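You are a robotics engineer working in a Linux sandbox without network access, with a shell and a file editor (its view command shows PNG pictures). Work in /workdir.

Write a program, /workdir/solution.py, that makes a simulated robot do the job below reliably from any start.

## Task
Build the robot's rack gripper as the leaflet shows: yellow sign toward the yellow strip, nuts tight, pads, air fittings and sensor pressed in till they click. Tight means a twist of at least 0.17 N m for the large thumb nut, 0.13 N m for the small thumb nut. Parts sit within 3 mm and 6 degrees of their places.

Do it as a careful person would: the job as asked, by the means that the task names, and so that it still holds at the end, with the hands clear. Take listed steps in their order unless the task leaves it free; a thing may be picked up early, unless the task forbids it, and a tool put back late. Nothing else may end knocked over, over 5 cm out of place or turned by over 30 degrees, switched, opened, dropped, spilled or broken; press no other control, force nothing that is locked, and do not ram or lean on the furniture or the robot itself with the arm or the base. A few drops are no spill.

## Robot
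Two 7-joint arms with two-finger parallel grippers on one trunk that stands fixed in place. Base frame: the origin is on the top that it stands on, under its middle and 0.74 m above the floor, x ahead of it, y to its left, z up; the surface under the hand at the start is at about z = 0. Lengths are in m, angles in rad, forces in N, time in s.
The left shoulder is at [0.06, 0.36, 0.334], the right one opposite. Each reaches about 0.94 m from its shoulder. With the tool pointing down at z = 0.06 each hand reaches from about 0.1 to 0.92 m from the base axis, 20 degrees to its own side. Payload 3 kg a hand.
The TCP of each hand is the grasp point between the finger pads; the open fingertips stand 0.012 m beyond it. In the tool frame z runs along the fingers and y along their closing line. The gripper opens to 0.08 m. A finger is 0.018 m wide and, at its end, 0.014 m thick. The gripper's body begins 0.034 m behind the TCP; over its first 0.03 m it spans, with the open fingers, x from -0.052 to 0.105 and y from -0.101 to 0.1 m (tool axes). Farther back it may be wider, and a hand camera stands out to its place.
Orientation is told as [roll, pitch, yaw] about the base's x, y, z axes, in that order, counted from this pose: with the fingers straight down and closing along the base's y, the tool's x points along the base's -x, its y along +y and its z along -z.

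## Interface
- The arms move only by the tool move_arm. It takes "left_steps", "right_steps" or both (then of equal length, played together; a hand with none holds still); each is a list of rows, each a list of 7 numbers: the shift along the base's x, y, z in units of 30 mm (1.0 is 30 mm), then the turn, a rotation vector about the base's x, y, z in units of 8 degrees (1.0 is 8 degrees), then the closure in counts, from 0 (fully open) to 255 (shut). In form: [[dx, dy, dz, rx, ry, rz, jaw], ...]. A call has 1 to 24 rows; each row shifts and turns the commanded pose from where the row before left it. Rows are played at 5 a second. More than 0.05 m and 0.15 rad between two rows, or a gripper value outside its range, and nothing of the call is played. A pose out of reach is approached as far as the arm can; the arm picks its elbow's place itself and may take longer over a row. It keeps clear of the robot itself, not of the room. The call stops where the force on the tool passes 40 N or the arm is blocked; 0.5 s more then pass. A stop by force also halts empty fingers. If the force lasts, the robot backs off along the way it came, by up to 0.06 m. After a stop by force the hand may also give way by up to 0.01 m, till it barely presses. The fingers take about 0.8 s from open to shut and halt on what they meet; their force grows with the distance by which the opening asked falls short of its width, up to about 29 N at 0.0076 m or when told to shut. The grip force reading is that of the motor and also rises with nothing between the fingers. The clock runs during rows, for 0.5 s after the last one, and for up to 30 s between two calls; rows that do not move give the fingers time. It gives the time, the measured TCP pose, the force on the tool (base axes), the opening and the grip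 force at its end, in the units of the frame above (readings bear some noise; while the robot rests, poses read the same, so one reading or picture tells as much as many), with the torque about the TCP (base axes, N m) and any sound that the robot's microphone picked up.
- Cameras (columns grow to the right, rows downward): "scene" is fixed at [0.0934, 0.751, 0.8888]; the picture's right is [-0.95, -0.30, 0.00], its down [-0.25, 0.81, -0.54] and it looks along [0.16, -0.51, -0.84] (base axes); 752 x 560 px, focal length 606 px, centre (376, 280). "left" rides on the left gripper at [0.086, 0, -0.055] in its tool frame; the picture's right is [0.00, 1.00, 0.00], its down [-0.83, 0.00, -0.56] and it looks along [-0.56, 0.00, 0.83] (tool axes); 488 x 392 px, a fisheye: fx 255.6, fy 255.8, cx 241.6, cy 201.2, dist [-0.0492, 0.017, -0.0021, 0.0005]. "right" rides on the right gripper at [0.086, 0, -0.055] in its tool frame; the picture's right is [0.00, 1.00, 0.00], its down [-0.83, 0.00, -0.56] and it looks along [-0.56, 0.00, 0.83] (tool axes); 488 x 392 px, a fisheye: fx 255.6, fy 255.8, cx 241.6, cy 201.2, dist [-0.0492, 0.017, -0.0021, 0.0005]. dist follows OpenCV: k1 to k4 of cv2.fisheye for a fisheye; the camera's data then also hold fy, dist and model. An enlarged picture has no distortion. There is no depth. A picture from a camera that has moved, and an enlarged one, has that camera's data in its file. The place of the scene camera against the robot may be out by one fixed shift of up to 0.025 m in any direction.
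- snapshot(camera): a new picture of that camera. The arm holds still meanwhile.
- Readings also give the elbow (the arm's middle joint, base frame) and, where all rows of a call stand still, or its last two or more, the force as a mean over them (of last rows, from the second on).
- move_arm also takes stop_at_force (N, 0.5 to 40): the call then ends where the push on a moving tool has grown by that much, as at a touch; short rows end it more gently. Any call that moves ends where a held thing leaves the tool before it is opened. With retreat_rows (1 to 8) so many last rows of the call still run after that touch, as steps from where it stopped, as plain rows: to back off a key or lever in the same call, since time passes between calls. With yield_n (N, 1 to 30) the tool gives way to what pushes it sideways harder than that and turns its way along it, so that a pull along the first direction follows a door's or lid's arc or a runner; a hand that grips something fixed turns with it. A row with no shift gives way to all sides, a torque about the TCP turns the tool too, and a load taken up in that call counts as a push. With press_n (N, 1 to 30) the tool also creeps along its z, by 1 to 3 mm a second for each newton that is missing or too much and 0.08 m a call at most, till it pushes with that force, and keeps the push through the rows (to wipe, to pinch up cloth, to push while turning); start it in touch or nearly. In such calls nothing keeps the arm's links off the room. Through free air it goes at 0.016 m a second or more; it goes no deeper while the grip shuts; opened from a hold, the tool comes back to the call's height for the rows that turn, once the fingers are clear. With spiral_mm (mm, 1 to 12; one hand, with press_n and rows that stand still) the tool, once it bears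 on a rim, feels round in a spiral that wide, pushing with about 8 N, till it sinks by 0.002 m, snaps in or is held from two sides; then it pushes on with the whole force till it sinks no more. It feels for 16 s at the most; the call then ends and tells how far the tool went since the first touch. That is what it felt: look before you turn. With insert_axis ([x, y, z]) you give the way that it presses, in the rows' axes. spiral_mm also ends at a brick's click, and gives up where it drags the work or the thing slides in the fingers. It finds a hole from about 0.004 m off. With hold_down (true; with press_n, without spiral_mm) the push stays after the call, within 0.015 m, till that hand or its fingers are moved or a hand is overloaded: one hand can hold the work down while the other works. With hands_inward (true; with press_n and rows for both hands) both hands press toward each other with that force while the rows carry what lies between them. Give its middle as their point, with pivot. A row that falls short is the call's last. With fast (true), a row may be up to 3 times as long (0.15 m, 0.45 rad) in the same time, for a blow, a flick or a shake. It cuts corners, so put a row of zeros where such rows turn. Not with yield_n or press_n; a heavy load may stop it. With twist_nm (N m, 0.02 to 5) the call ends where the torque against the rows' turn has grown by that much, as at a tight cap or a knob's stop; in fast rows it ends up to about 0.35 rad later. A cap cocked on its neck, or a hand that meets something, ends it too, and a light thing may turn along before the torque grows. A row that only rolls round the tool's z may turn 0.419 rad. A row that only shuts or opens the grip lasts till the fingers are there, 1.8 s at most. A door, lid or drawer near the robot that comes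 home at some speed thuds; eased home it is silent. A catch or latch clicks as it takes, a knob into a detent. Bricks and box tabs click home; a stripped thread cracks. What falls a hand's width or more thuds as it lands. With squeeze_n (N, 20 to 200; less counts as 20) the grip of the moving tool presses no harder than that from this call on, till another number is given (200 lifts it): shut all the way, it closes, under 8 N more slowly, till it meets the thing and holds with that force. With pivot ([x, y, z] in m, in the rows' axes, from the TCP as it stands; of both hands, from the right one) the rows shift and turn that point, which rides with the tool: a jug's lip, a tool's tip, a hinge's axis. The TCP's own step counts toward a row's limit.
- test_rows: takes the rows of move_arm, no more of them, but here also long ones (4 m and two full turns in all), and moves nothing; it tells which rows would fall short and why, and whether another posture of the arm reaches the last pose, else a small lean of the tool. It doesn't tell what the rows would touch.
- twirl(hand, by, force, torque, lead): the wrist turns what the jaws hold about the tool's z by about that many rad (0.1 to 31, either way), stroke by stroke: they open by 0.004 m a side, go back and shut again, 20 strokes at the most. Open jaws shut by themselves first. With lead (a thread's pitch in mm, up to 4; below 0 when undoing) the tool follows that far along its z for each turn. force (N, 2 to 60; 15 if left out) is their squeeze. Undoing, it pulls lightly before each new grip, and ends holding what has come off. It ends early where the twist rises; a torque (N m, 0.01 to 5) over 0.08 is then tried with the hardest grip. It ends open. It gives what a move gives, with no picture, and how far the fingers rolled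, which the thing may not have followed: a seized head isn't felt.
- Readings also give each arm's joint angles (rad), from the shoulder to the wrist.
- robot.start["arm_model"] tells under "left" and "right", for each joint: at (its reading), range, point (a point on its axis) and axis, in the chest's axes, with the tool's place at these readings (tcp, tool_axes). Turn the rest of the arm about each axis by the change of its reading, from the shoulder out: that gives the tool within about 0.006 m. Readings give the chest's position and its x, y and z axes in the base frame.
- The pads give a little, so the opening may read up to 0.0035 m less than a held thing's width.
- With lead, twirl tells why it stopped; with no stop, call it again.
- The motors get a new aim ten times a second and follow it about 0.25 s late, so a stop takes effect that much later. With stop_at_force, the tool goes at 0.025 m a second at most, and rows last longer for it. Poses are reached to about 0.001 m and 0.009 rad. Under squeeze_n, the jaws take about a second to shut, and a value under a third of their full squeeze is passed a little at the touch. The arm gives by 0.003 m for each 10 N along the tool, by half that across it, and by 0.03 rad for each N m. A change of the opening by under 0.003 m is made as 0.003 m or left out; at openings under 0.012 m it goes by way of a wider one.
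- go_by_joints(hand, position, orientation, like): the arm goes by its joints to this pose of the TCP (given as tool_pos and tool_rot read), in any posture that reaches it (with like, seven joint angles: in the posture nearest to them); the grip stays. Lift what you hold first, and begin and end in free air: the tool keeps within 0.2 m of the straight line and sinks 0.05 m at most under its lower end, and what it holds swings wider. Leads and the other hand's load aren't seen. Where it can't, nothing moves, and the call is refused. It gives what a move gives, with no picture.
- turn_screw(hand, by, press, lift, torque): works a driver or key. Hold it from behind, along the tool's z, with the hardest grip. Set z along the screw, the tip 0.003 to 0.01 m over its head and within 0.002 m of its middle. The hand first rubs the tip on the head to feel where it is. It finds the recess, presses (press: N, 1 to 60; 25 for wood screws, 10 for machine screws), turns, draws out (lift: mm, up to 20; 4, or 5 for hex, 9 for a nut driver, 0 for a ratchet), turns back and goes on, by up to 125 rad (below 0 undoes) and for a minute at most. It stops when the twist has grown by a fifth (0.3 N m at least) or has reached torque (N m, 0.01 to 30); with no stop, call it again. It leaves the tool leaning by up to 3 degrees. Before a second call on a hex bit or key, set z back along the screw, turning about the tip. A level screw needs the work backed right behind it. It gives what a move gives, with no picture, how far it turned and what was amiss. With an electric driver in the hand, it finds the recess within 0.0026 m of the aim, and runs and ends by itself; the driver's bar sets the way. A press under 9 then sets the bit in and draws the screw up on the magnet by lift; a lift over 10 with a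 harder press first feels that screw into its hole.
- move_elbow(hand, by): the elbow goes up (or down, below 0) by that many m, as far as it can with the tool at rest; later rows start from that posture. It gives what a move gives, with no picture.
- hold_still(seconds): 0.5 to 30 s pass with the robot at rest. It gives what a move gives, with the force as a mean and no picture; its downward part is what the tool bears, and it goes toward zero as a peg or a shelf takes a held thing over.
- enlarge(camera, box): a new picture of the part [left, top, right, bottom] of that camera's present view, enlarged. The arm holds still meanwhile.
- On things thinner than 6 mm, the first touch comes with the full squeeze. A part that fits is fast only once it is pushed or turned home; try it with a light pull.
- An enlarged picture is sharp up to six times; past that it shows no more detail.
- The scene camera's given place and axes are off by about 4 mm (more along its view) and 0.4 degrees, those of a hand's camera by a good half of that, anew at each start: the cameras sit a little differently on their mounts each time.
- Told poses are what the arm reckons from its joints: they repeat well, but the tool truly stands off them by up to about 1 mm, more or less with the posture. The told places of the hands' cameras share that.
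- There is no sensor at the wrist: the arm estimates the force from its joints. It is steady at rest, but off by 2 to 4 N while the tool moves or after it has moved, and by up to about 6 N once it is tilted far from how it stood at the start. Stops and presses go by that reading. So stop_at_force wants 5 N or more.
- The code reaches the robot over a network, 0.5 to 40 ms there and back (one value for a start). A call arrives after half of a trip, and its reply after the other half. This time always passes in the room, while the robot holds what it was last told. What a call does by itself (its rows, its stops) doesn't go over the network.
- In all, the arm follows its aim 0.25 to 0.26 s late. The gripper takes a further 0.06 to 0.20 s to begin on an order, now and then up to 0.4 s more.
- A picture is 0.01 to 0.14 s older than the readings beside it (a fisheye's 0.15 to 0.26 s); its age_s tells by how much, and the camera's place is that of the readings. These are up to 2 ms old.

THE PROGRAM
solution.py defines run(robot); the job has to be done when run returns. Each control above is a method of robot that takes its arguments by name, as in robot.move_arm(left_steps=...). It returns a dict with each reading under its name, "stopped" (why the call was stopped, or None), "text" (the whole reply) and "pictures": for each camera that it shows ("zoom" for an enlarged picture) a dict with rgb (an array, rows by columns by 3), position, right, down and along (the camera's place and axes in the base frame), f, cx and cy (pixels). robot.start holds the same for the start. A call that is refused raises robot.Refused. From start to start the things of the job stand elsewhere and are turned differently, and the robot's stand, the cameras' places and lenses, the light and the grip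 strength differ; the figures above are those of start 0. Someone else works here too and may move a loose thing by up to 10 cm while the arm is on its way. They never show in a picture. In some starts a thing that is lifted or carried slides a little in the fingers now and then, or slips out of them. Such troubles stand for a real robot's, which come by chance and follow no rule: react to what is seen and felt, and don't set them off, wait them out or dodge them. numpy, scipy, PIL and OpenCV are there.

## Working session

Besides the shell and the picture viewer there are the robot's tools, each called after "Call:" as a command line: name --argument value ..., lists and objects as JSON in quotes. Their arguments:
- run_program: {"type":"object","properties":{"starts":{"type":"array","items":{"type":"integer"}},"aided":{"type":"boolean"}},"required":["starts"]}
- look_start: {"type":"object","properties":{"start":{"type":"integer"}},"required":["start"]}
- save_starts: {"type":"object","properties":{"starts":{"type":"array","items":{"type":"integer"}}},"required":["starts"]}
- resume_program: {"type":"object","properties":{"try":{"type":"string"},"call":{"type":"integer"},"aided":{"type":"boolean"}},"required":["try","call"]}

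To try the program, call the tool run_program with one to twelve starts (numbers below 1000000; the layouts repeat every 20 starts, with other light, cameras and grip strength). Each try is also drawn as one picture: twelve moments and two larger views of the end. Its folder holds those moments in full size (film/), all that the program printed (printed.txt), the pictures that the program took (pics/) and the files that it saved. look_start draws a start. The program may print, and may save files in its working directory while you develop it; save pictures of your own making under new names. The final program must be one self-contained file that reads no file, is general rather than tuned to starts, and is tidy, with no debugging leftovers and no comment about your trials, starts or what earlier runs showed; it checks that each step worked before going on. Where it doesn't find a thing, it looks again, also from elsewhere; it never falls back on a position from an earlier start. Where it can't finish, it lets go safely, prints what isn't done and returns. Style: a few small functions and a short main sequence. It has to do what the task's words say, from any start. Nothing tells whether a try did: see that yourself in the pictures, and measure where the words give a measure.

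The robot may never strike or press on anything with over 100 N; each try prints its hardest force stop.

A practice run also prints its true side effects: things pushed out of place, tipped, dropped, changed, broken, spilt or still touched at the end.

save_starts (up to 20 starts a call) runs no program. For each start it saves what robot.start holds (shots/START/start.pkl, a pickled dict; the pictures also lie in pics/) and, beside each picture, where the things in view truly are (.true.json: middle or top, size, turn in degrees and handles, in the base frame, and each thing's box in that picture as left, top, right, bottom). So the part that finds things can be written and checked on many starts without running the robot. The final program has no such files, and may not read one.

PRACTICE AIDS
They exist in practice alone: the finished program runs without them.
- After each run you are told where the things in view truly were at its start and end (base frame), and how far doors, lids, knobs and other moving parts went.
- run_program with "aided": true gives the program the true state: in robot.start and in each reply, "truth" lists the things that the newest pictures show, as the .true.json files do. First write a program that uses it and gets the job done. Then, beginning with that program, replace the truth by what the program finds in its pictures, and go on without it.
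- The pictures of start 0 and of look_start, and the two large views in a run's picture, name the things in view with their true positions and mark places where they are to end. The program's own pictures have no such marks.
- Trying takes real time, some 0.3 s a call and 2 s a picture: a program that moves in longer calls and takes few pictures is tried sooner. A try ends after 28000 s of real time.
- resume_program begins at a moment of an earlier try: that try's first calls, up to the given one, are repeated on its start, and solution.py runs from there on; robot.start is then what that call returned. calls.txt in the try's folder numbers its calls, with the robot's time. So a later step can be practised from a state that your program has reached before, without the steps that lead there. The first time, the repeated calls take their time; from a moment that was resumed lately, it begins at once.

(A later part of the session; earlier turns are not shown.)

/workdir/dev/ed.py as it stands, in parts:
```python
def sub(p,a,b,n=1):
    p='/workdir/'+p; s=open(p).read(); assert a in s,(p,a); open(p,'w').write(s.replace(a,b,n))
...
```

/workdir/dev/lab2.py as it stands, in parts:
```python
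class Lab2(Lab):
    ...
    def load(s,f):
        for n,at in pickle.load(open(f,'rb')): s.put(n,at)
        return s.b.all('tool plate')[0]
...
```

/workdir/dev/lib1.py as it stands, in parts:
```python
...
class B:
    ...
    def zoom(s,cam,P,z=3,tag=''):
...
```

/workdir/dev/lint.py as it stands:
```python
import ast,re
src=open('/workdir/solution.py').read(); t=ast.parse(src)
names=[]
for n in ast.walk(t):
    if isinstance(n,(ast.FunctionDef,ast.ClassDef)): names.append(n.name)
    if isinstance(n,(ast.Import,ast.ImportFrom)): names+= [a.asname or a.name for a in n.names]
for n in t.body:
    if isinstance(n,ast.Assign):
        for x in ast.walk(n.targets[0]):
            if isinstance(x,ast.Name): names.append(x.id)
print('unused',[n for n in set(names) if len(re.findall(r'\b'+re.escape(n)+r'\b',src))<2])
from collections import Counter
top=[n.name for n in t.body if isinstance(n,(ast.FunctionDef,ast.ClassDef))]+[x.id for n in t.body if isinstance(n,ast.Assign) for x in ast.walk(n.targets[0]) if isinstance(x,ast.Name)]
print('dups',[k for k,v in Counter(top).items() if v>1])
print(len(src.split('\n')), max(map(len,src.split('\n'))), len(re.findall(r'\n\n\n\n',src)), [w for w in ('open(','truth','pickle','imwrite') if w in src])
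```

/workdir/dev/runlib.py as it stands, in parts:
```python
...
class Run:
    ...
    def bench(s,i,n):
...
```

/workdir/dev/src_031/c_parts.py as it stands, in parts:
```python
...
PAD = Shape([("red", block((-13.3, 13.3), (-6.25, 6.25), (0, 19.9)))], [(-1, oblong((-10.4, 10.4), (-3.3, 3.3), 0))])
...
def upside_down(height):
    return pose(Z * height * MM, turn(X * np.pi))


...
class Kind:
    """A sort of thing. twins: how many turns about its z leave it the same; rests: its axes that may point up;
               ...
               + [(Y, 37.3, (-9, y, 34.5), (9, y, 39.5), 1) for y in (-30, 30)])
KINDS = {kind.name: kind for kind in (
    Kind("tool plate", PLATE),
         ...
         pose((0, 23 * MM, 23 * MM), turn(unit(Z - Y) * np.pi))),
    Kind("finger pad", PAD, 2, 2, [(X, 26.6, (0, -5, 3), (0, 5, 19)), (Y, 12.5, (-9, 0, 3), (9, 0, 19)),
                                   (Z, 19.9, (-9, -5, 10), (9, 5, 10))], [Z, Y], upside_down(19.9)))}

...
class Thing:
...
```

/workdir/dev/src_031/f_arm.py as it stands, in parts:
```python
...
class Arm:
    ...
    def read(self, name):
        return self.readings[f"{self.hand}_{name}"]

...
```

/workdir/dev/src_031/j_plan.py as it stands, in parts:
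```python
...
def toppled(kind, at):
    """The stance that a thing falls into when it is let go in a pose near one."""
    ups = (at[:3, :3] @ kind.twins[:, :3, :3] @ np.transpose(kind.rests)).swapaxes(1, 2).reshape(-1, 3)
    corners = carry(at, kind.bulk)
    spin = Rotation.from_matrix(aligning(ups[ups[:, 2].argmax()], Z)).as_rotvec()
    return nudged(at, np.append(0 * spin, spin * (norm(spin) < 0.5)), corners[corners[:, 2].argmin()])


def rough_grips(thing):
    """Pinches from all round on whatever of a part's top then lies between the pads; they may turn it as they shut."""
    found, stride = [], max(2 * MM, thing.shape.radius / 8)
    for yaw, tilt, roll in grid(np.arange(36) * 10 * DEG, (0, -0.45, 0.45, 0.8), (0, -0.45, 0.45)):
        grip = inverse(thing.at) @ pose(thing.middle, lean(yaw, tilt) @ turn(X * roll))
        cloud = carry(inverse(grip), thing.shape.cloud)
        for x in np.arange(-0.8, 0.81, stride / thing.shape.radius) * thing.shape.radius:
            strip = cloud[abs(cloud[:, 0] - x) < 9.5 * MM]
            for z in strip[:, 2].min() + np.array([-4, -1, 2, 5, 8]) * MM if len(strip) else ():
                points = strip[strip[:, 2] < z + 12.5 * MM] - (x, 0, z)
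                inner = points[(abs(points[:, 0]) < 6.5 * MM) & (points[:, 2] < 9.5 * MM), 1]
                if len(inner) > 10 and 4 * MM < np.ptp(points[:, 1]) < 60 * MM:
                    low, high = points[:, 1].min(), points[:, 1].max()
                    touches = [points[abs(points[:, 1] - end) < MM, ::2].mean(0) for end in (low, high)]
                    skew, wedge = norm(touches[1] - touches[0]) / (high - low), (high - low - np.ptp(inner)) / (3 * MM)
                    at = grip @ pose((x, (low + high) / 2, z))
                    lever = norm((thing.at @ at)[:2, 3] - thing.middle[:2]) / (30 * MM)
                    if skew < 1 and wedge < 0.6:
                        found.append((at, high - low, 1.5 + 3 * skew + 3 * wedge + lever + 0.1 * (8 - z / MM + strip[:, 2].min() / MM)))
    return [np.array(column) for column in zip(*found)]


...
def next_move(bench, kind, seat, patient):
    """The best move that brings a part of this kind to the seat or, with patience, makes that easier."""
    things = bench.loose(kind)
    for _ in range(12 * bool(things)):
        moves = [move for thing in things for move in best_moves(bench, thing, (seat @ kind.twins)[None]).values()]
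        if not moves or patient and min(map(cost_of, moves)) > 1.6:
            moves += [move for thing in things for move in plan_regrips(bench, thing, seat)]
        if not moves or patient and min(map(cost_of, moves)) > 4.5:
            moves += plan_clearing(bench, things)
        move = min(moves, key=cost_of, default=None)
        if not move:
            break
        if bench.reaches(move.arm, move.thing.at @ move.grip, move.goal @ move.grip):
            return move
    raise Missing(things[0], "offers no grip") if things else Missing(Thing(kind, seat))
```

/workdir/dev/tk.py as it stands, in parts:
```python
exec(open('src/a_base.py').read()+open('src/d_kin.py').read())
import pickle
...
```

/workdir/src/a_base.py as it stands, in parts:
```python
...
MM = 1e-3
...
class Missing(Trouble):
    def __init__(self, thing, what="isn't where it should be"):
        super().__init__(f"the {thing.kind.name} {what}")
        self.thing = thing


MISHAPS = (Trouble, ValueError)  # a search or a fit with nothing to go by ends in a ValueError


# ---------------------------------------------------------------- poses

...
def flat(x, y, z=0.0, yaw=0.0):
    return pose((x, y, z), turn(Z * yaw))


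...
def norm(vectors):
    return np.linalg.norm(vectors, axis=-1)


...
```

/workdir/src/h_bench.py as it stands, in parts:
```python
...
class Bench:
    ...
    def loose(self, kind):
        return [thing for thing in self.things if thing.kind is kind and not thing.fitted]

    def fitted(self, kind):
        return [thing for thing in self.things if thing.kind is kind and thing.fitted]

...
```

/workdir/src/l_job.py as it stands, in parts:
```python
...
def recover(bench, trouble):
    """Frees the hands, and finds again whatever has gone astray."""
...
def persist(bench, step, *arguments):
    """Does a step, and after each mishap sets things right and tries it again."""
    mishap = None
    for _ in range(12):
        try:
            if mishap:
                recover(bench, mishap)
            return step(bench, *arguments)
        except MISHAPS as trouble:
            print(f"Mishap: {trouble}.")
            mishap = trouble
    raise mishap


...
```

View /tmp/m.png

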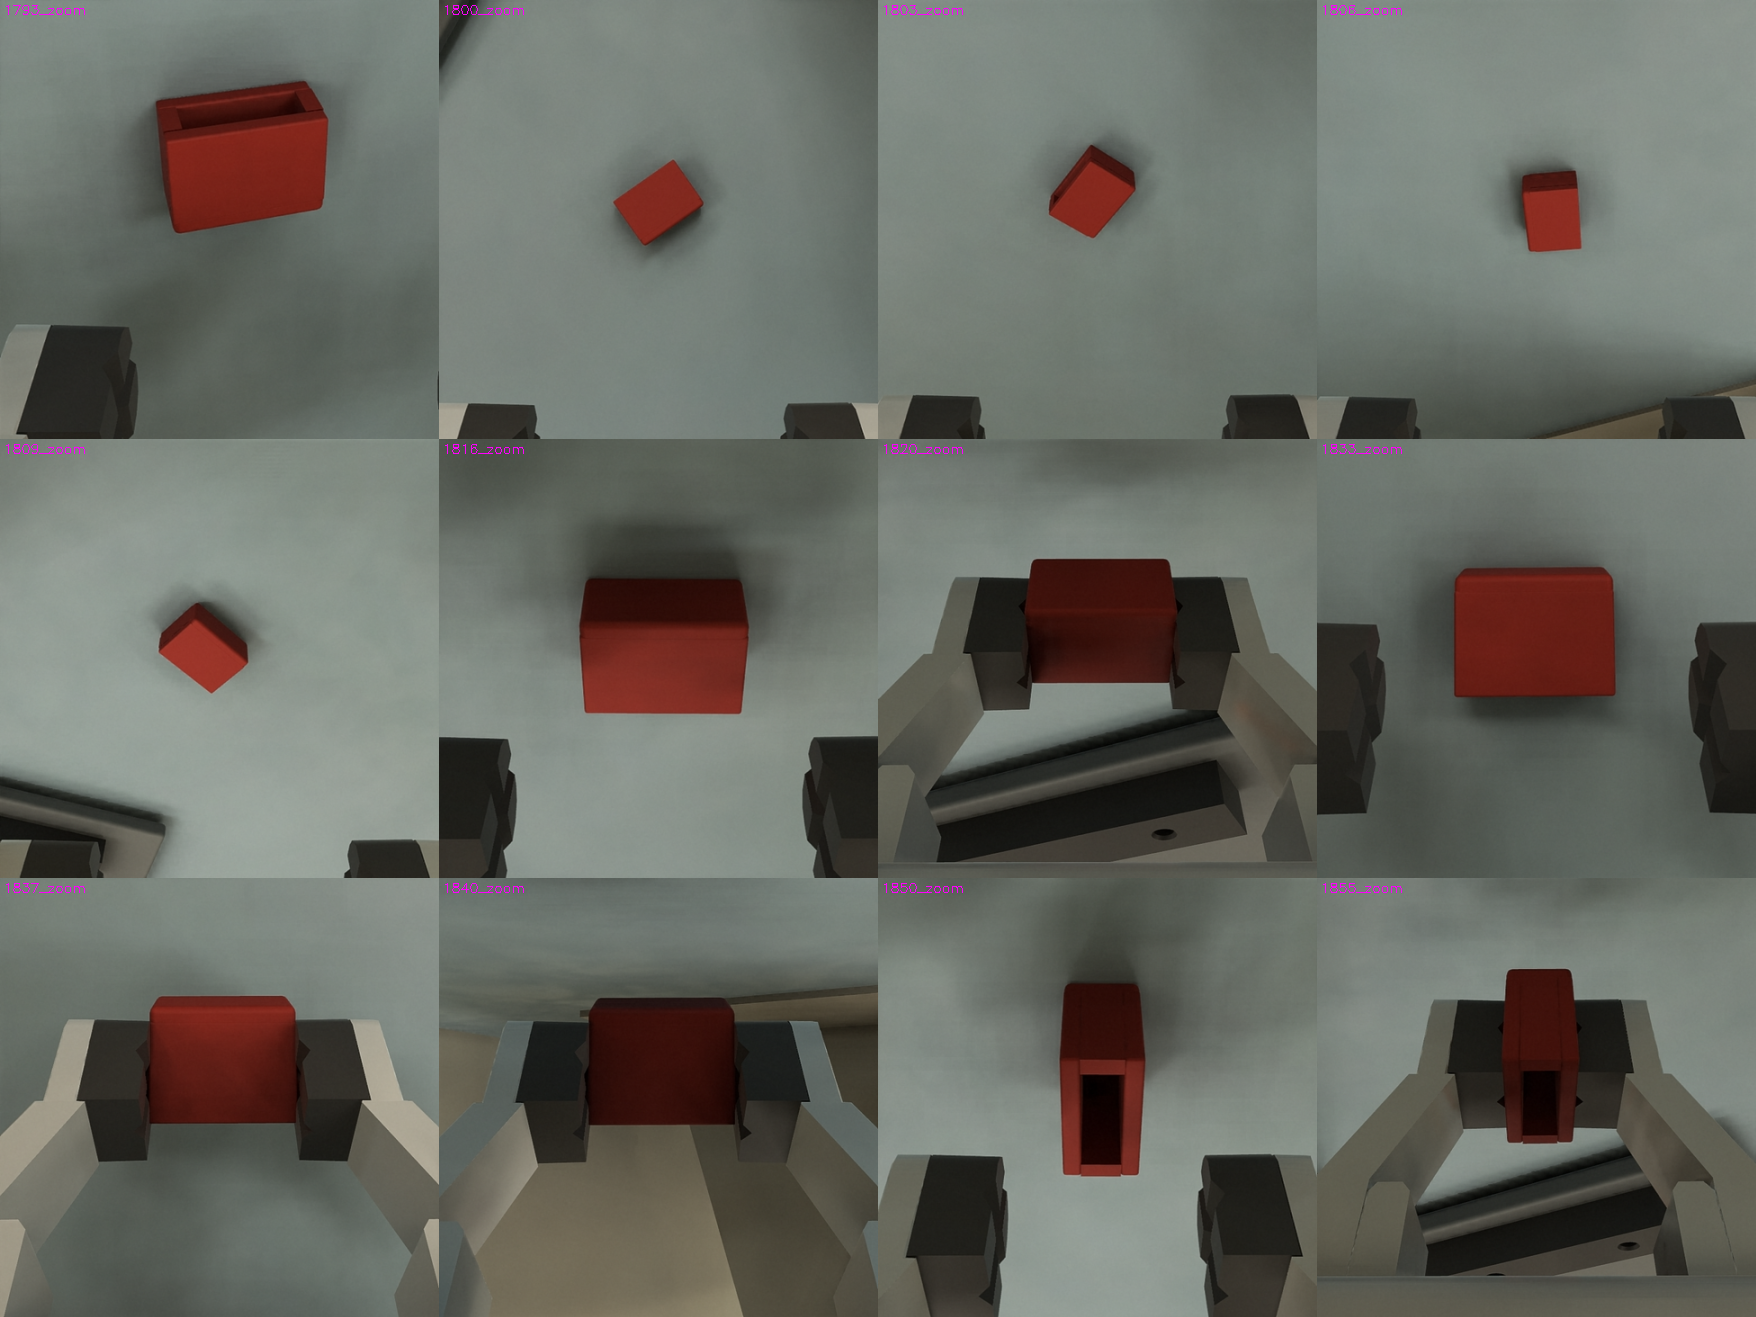

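```bash
cd /workdir && python - <<'E'
import cv2, numpy as np, json, glob, os
fs=sorted(glob.glob('runs/032_start201/pics/*zoom.png'),key=lambda f:int(os.path.basename(f).split('_')[0]))
ims=[]
for k in (149,150,151,153,154,155,156,157,158,159,162,164):
    f=fs[k-1]; im=cv2.resize(cv2.imread(f),(300,300)); j=json.load(open(f[:-4]+'.json'))
    cv2.putText(im,f"{k} {np.round(j['position'],2)}",(3,14),0,0.42,(0,255,255)); ims.append(im)
cv2.imwrite('/tmp/m201.png',np.vstack([np.hstack(ims[i:i+4]) for i in (0,4,8)]))
E
```

```text
(no output)
```

View /tmp/m201.png

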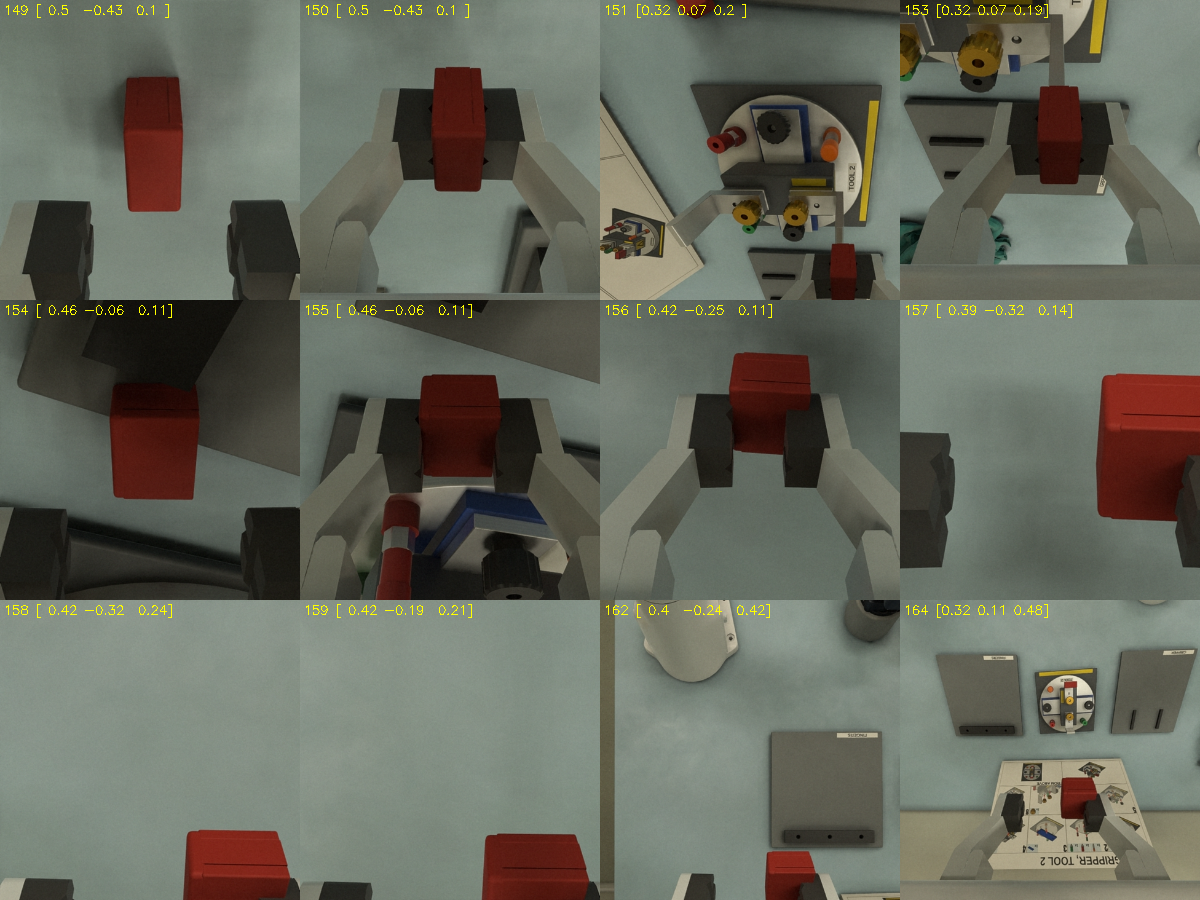

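```bash
cd /workdir && cat > /tmp/e3.py <<'E'
exec(open('/workdir/dev/ed.py').read())
sub('src/c_parts.py','''    Kind("finger pad", PAD, 2, 2, [(X, 26.6, (0, -5, 3), (0, 5, 19)), (Y, 12.5, (-9, 0, 3), (9, 0, 19)),
                                   (Z, 19.9, (-9, -5, 10), (9, 5, 10))], [Z, Y], upside_down(19.9)))}''',
'''    Kind("finger pad", PAD, 2, 2, PAD_CLAMPS, [Z, Y], upside_down(19.9)))}''')
sub('src/c_parts.py','''KINDS = {kind.name''','''# A finger that presses on a pad's open end may lodge in it, so that clamp is the last resort.
PAD_CLAMPS = [(X, 26.6, (0, -5, 3), (0, 5, 19)), (Y, 12.5, (-9, 0, 3), (9, 0, 19)), (Z, 19.9, (-9, -5, 10), (9, 5, 10), 6)]
KINDS = {kind.name''')
sub('src/j_plan.py','''                    if skew < 1 and wedge < 0.6:
                        found.append((at, high - low, 1.5 + 3 * skew + 3 * wedge + lever + 0.1 * (8 - z / MM + strip[:, 2].min() / MM)))''',
'''                    shallow, lodging = (8 * MM - z + strip[:, 2].min()) / (10 * MM), thing.shape is PAD and abs(at[2, 1]) > 0.7
                    if skew < 1 and wedge < 0.6:
                        found.append((at, high - low, 1.5 + 3 * skew + 3 * wedge + lever + shallow + 6 * lodging))''')
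sub('src/j_plan.py','''else Missing(Thing(kind, seat))''','''else Lost(Thing(kind, seat), "is nowhere to be seen")''')
sub('src/a_base.py','''        self.thing = thing

''','''        self.thing = thing


class Lost(Missing):
    """The whole table was searched for a part in vain."""

''')
sub('src/l_job.py','''    mishap = None
    for _ in range(12):
        try:
            if mishap:
                recover(bench, mishap)
            return step(bench, *arguments)
        except MISHAPS as trouble:
            print(f"Mishap: {trouble}.")
            mishap = trouble
    raise mishap
''','''    mishaps = []
    while len(mishaps) < 12 and sum(isinstance(mishap, Lost) for mishap in mishaps) < 2:
        try:
            if mishaps:
                recover(bench, mishaps[-1])
            return step(bench, *arguments)
        except MISHAPS as trouble:
            print(f"Mishap: {trouble}.")
            mishaps.append(trouble)
    raise mishaps[-1]
''')
E
python /tmp/e3.py && dev/build.sh && python dev/lint.py && cat > dev/padplan.py <<'E'
exec(open('/workdir/dev/runlib.py').read())
import sys
Arm.can_follow=lambda s,p:True
Bench.use=lambda s,a:None
K=KINDS['finger pad']
for name in sys.argv[1:]:
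    r=Run(name); n=int(name.split('start')[1])
    idx=[i for i,s in enumerate(r.S) if s['step']=='fasten' and sum(t[2] for t in s['things'] if t[0]=='small thumb nut')==2]
    seen=set()
    for i in idx:
        b=r.bench(i,n); k=len(b.fitted(K))
        if k in seen or not b.loose(K): continue
        seen.add(k)
        seat=b.fitted(KINDS['gripper finger'])[k].at@flat(0,20*MM,30*MM); out=[]; t0=time.time()
        for step in range(5):
            m=next_move(b,K,seat,step<3); out.append(f"{m.arm.hand[0]} w{m.width*1000:.0f} c{m.cost:.1f}{' rough' if m.rough else ''}")
            if norm((m.goal-seat)[:3,3])<MM: break
            m.thing.at=toppled(K,m.goal); b.busy=m.arm
        print(name,k,out,f'{time.time()-t0:.0f}s',flush=True)
E
(OPENBLAS_NUM_THREADS=1 timeout 150 python dev/padplan.py 031_start16 030_start15 027_start13 026_start2 025_start1 > /tmp/a.txt 2>&1 & OPENBLAS_NUM_THREADS=1 timeout 150 python dev/padplan.py 026_start6 026_start7 026_start9 025_start12 > /tmp/b.txt 2>&1; wait); cat /tmp/a.txt /tmp/b.txt
```

```text
1922 solution.py
unused ['run']
dups []
1923 138 0 []
031_start16 0 ['l w27 c2.3', 'r w12 c0.3'] 4s
031_start16 1 ['r w27 c2.3', 'r w27 c2.1', 'r w27 c2.1', 'r w27 c8.0', 'r w27 c0.0'] 14s
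030_start15 0 ['r w27 c2.5', 'r w27 c2.0', 'r w12 c0.0'] 7s
030_start15 1 ['l w27 c3.8', 'r w27 c2.3', 'r w12 c0.0'] 5s
027_start13 0 ['r w27 c2.2', 'r w12 c0.0'] 5s
027_start13 1 ['r w33 c3.5 rough', 'r w27 c2.3', 'r w12 c0.0'] 5s
026_start2 0 ['r w27 c3.1', 'r w27 c2.0', 'r w12 c0.0'] 9s
026_start2 1 ['r w27 c3.1', 'r w27 c2.0', 'r w12 c0.0'] 4s
025_start1 0 ['r w27 c2.6', 'r w12 c0.0'] 7s
025_start1 1 ['r w33 c3.6 rough', 'r w27 c2.1', 'r w27 c4.5'] 9s
026_start6 0 ['r w27 c3.6', 'r w27 c2.0', 'r w12 c0.1'] 10s
026_start6 1 ['r w27 c3.6', 'r w27 c2.0', 'r w12 c0.1'] 3s
026_start7 0 ['l w27 c2.3', 'l w12 c0.1'] 6s
026_start7 1 ['r w20 c5.1', 'r w27 c2.1', 'r w27 c2.1', 'r w27 c5.2'] 12s
026_start9 0 ['r w27 c2.1', 'r w12 c0.0'] 4s
026_start9 1 ['r w27 c2.6', 'r w27 c2.1', 'r w27 c2.1', 'r w27 c7.6'] 14s
025_start12 0 ['r w27 c2.3', 'r w12 c0.1'] 4s
025_start12 1 ['r w34 c3.6 rough', 'l w27 c2.8'] 11s
```

```bash
cd /workdir && python - <<'E'
s=open('dev/padplan.py').read()
s=s.replace("seat=b.fitted(KINDS['gripper finger'])[k].at@flat(0,20*MM,30*MM);","seat=[x for x in [f.at@flat(0,20*MM,30*MM) for f in b.fitted(KINDS['gripper finger'])] if all(norm((p.at-x)[:3,3])>0.01 for p in b.fitted(K))][0];").replace("if k in seen or","if k in seen or k==0 or")
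open('dev/padplan.py','w').write(s)
E
(OPENBLAS_NUM_THREADS=1 timeout 150 python dev/padplan.py 031_start16 027_start13 025_start1 > /tmp/a.txt 2>&1 & OPENBLAS_NUM_THREADS=1 timeout 150 python dev/padplan.py 026_start7 026_start9 025_start12 > /tmp/b.txt 2>&1; wait); cat /tmp/a.txt /tmp/b.txt
```

```text
031_start16 1 ['r w27 c2.5', 'r w27 c2.0', 'r w12 c0.0'] 4s
027_start13 1 ['r w33 c3.5 rough', 'r w27 c2.3', 'r w12 c0.0'] 7s
025_start1 1 ['r w33 c3.6 rough', 'r w27 c2.2', 'r w12 c0.0'] 5s
026_start7 1 ['r w20 c5.1', 'r w27 c2.1', 'r w12 c0.0'] 8s
026_start9 1 ['r w27 c2.8', 'r w27 c2.0', 'r w12 c0.0'] 3s
025_start12 1 ['r w27 c3.2', 'r w27 c2.0', 'r w12 c0.0'] 4s
```

Call:
run_program --starts '[205,206,207,208,209]'

```text
start 205: the program ran to its end; ended at 2362 s after 1526 calls; force stops 0; side effects: none; picture: runs/033_start205/film.png
truly, at the start (base frame, m): tool plate middle [0.348, 0.204, 0.026], turned -81.0 degrees; adapter plate middle [0.417, 0.425, 0.022], turned -97.0 degrees; gripper body middle [0.288, 0.427, 0.041], turned -173.0 degrees; gripper finger middle [0.397, -0.179, 0.024], turned 8.0 degrees; gripper finger middle [0.36, 0.015, 0.035], turned -19.0 degrees; large thumb nut middle [0.205, 0.005, 0.009], turned -179.0 degrees; small thumb nut middle [0.178, -0.098, 0.008], turned 92.0 degrees; finger pad middle [0.369, 0.088, 0.01], turned -171.0 degrees; large thumb nut middle [0.195, -0.038, 0.009], turned 166.0 degrees; small thumb nut middle [0.324, -0.16, 0.009], turned -131.0 degrees; finger pad middle [0.387, -0.035, 0.018], turned -25.0 degrees; green air fitting middle [0.397, -0.075, 0.018], turned -122.0 degrees; red air fitting middle [0.413, 0.014, 0.018], turned 134.0 degrees; rack sensor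 middle [0.444, -0.1, 0.043], turned -90.0 degrees; gripper leaflet middle [0.634, 0.14, 0.133], turned -79.0 degrees; finger parts board middle [0.352, -0.04, 0.012], turned -90.0 degrees
truly, at the end (base frame, m): tool plate middle [0.348, 0.203, 0.026], turned -82.0 degrees; adapter plate middle [0.352, 0.204, 0.028], turned -82.0 degrees; gripper body middle [0.351, 0.204, 0.061], turned -82.0 degrees; gripper finger middle [0.386, 0.209, 0.095], turned -83.0 degrees; gripper finger middle [0.317, 0.2, 0.095], turned 98.0 degrees; large thumb nut middle [0.343, 0.261, 0.047], turned -127.0 degrees; small thumb nut middle [0.332, 0.202, 0.088], turned 18.0 degrees; finger pad middle [0.406, 0.212, 0.113], turned -82.0 degrees; large thumb nut middle [0.359, 0.146, 0.047], turned 95.0 degrees; small thumb nut middle [0.371, 0.207, 0.088], turned -76.0 degrees; finger pad middle [0.297, 0.197, 0.113], turned 98.0 degrees; green air fitting middle [0.391, 0.256, 0.043], turned -74.0 degrees; red air fitting middle [0.404, 0.165, 0.043], turned -58.0 degrees; rack sensor middle [0.311, 0.152, 0.053], turned -161.0 degrees
Mishap: the finger pad isn't where it should be.
Mishap: go_by_joints was refused: it found no way there; nothing moved.
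The rack gripper is built.

start 206: the program ran to its end; ended at 2441 s after 1499 calls; force stops 0; side effects: none; picture: runs/033_start206/film.png
truly, at the start (base frame, m): tool plate middle [0.332, 0.2, 0.026], turned -90.0 degrees; adapter plate middle [0.408, 0.431, 0.022], turned -91.0 degrees; gripper body middle [0.257, 0.501, 0.041], turned 159.0 degrees; gripper finger middle [0.449, -0.137, 0.035], turned -95.0 degrees; gripper finger middle [0.385, -0.018, 0.035], turned 12.0 degrees; large thumb nut middle [0.214, 0.143, 0.009], turned -87.0 degrees; small thumb nut middle [0.215, -0.135, 0.008], turned -114.0 degrees; finger pad middle [0.389, 0.086, 0.012], turned 58.0 degrees; large thumb nut middle [0.21, 0.045, 0.011], turned 84.0 degrees; small thumb nut middle [0.259, -0.113, 0.019], turned -19.0 degrees; finger pad middle [0.49, -0.049, 0.01], turned 75.0 degrees; green air fitting middle [0.359, -0.086, 0.018], turned -176.0 degrees; red air fitting middle [0.418, -0.013, 0.018], turned 74.0 degrees; rack sensor middle [0.444, -0.1, 0.043], turned -90.0 degrees; gripper leaflet middle [0.665, 0.2, 0.133], turned -94.0 degrees; finger parts board middle [0.352, -0.04, 0.012], turned -90.0 degrees
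truly, at the end (base frame, m): tool plate middle [0.332, 0.199, 0.026], turned -91.0 degrees; adapter plate middle [0.335, 0.199, 0.028], turned -91.0 degrees; gripper body middle [0.335, 0.2, 0.061], turned -91.0 degrees; gripper finger middle [0.369, 0.199, 0.095], turned -92.0 degrees; gripper finger middle [0.299, 0.2, 0.095], turned 87.0 degrees; large thumb nut middle [0.336, 0.257, 0.047], turned -60.0 degrees; small thumb nut middle [0.355, 0.199, 0.088], turned 38.0 degrees; finger pad middle [0.389, 0.198, 0.113], turned 89.0 degrees; large thumb nut middle [0.334, 0.141, 0.047], turned -55.0 degrees; small thumb nut middle [0.315, 0.2, 0.088], turned -107.0 degrees; finger pad middle [0.279, 0.201, 0.113], turned -92.0 degrees; green air fitting middle [0.383, 0.244, 0.043], turned -79.0 degrees; red air fitting middle [0.381, 0.152, 0.043], turned -52.0 degrees; rack sensor middle [0.287, 0.154, 0.053], turned 118.0 degrees
Mishap: the small thumb nut isn't where it should be.
Mishap: the finger pad slipped out of the hand.
Mishap: the finger pad slipped out of the hand.
The rack gripper is built.

start 207: the program ran to its end; ended at 2233 s after 1434 calls; force stops 0; side effects: none; picture: runs/033_start207/film.png
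truly, at the start (base frame, m): tool plate middle [0.384, 0.204, 0.026], turned -84.0 degrees; adapter plate middle [0.427, 0.428, 0.022], turned -96.0 degrees; gripper body middle [0.284, 0.462, 0.041], turned -96.0 degrees; gripper finger middle [0.409, -0.188, 0.01], turned 77.0 degrees; gripper finger middle [0.408, -0.026, 0.035], turned -44.0 degrees; large thumb nut middle [0.188, 0.055, 0.009], turned -51.0 degrees; small thumb nut middle [0.24, -0.179, 0.008], turned -79.0 degrees; finger pad middle [0.404, -0.097, 0.018], turned -1.0 degrees; large thumb nut middle [0.244, -0.024, 0.02], turned 123.0 degrees; small thumb nut middle [0.269, -0.073, 0.019], turned 71.0 degrees; finger pad middle [0.366, -0.137, 0.018], turned -46.0 degrees; green air fitting middle [0.378, 0.024, 0.018], turned 97.0 degrees; red air fitting middle [0.44, 0.093, 0.007], turned -106.0 degrees; rack sensor middle [0.444, -0.1, 0.043], turned -90.0 degrees; gripper leaflet middle [0.652, 0.218, 0.133], turned -83.0 degrees; finger parts board middle [0.352, -0.04, 0.012], turned -90.0 degrees
truly, at the end (base frame, m): tool plate middle [0.382, 0.205, 0.026], turned -85.0 degrees; adapter plate middle [0.385, 0.204, 0.028], turned 95.0 degrees; gripper body middle [0.385, 0.205, 0.061], turned -85.0 degrees; gripper finger middle [0.42, 0.208, 0.095], turned -85.0 degrees; gripper finger middle [0.35, 0.202, 0.095], turned 96.0 degrees; large thumb nut middle [0.39, 0.147, 0.047], turned 175.0 degrees; small thumb nut middle [0.405, 0.207, 0.088], turned 95.0 degrees; finger pad middle [0.44, 0.21, 0.113], turned -84.0 degrees; large thumb nut middle [0.38, 0.263, 0.047], turned 1.0 degrees; small thumb nut middle [0.365, 0.203, 0.088], turned -5.0 degrees; finger pad middle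 [0.331, 0.2, 0.113], turned -85.0 degrees; green air fitting middle [0.427, 0.255, 0.043], turned -12.0 degrees; red air fitting middle [0.436, 0.164, 0.043], turned 168.0 degrees; rack sensor middle [0.342, 0.155, 0.053], turned -136.0 degrees
Mishap: the adapter plate slipped out of the hand.
The rack gripper is built.

start 208: the program ran to its end; ended at 2174 s after 1456 calls; force stops 0; side effects: none; picture: runs/033_start208/film.png
truly, at the start (base frame, m): tool plate middle [0.331, 0.109, 0.026], turned -82.0 degrees; adapter plate middle [0.372, 0.33, 0.022], turned -90.0 degrees; gripper body middle [0.231, 0.365, 0.041], turned -84.0 degrees; gripper finger middle [0.354, -0.17, 0.035], turned 148.0 degrees; gripper finger middle [0.301, -0.164, 0.035], turned -149.0 degrees; large thumb nut middle [0.15, 0.002, 0.009], turned -26.0 degrees; finger pad middle [0.391, -0.021, 0.014], turned -150.0 degrees; large thumb nut middle [0.274, -0.048, 0.02], turned 43.0 degrees; small thumb nut middle [0.237, -0.276, 0.009], turned 0.0 degrees; finger pad middle [0.345, -0.018, 0.007], turned -3.0 degrees; green air fitting middle [0.43, -0.178, 0.007], turned 106.0 degrees; red air fitting middle [0.344, -0.241, 0.018], turned -163.0 degrees; rack sensor middle [0.394, -0.2, 0.043], turned -90.0 degrees; gripper leaflet middle [0.583, 0.098, 0.133], turned -98.0 degrees; finger parts board middle [0.302, -0.14, 0.012], turned -90.0 degrees; gripper body board middle [0.302, 0.33, 0.009], turned -90.0 degrees
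truly, at the end (base frame, m): tool plate middle [0.329, 0.109, 0.026], turned -83.0 degrees; adapter plate middle [0.332, 0.111, 0.028], turned -83.0 degrees; gripper body middle [0.332, 0.11, 0.061], turned -83.0 degrees; gripper finger middle [0.298, 0.106, 0.095], turned 98.0 degrees; gripper finger middle [0.367, 0.115, 0.095], turned -82.0 degrees; small thumb nut middle [0.313, 0.107, 0.088], turned 122.0 degrees; finger pad middle [0.278, 0.103, 0.113], turned 97.0 degrees; large thumb nut middle [0.325, 0.167, 0.047], turned -107.0 degrees; small thumb nut middle [0.352, 0.113, 0.088], turned -88.0 degrees; finger pad middle [0.387, 0.118, 0.113], turned -82.0 degrees; green air fitting middle [0.373, 0.161, 0.043], turned -75.0 degrees; red air fitting middle [0.384, 0.07, 0.043], turned 80.0 degrees; rack sensor middle [0.291, 0.058, 0.053], turned -172.0 degrees; teal scrub top middle [0.434, 0.679, 0.041], its own corners (two of the hem, then the upper outer ends) [[0.32, 0.685, 0.002], [0.451, 0.704, 0.001], [0.334, 0.578, 0.006], [0.363, 0.748, 0.001]], the middle of its top edge [0.567, 0.652, 0.003], 13% lying open
Mishap: the finger pad lies the other way round.
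The rack gripper is built.

start 209: the program ran to its end; ended at 2292 s after 1554 calls; force stops 0; side effects: none; picture: runs/033_start209/film.png
truly, at the start (base frame, m): tool plate middle [0.345, 0.198, 0.026], turned -92.0 degrees; adapter plate middle [0.425, 0.474, 0.022], turned -82.0 degrees; gripper body middle [0.291, 0.471, 0.041], turned 14.0 degrees; gripper finger middle [0.377, 0.067, 0.035], turned -131.0 degrees; gripper finger middle [0.402, 0.011, 0.035], turned 117.0 degrees; large thumb nut middle [0.254, -0.014, 0.02], turned -25.0 degrees; small thumb nut middle [0.197, -0.119, 0.008], turned -121.0 degrees; finger pad middle [0.411, -0.092, 0.018], turned 174.0 degrees; large thumb nut middle [0.186, 0.121, 0.009], turned 76.0 degrees; small thumb nut middle [0.265, -0.106, 0.019], turned 47.0 degrees; finger pad middle [0.397, -0.119, 0.018], turned -4.0 degrees; green air fitting middle [0.37, -0.066, 0.018], turned -69.0 degrees; red air fitting middle [0.481, -0.157, 0.007], turned -169.0 degrees; rack sensor middle [0.457, -0.097, 0.043], turned -90.0 degrees; gripper leaflet middle [0.646, 0.184, 0.133], turned -87.0 degrees; gripper body board middle [0.356, 0.464, 0.009], turned -82.0 degrees
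truly, at the end (base frame, m): tool plate middle [0.343, 0.197, 0.026], turned -93.0 degrees; adapter plate middle [0.345, 0.197, 0.028], turned -93.0 degrees; gripper body middle [0.346, 0.198, 0.061], turned -93.0 degrees; gripper finger middle [0.38, 0.195, 0.095], turned -94.0 degrees; gripper finger middle [0.31, 0.199, 0.095], turned 87.0 degrees; large thumb nut middle [0.35, 0.255, 0.047], turned -28.0 degrees; small thumb nut middle [0.366, 0.196, 0.088], turned -168.0 degrees; finger pad middle [0.4, 0.194, 0.113], turned 86.0 degrees; large thumb nut middle [0.343, 0.139, 0.047], turned 118.0 degrees; small thumb nut middle [0.326, 0.199, 0.088], turned -57.0 degrees; finger pad middle [0.29, 0.2, 0.113], turned -94.0 degrees; green air fitting middle [0.396, 0.24, 0.043], turned -88.0 degrees; red air fitting middle [0.39, 0.148, 0.043], turned 4.0 degrees; rack sensor middle [0.296, 0.154, 0.053], turned -77.0 degrees
Mishap: the green air fitting slipped out of the hand.
Mishap: the small thumb nut slipped out of the hand.
The rack gripper is built.
```

```bash
cd /workdir && cp solution.py dev/final_033.py && python - <<'E'
import cv2, numpy as np, json, glob, os
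rows=[]
for d in ('032_start200','033_start208'):
    fs=sorted(glob.glob(f'runs/{d}/pics/*zoom.png'),key=lambda f:int(os.path.basename(f).split('_')[0]))
    wide=[f for f in fs[-12:] if json.load(open(f[:-4]+'.json'))['position'][2]>0.195][-2:]
    ims=[cv2.resize(cv2.imread(f),(520,520)) for f in wide]
    last=cv2.imread(f'runs/{d}/film.png')[600:1000,50:590]; ims.append(cv2.resize(last,(702,520)))
    cv2.putText(ims[0],d,(3,18),0,0.6,(0,255,255)); rows.append(np.hstack(ims))
cv2.imwrite('/tmp/end.png',np.vstack(rows))
E
```

```text
(no output)
```

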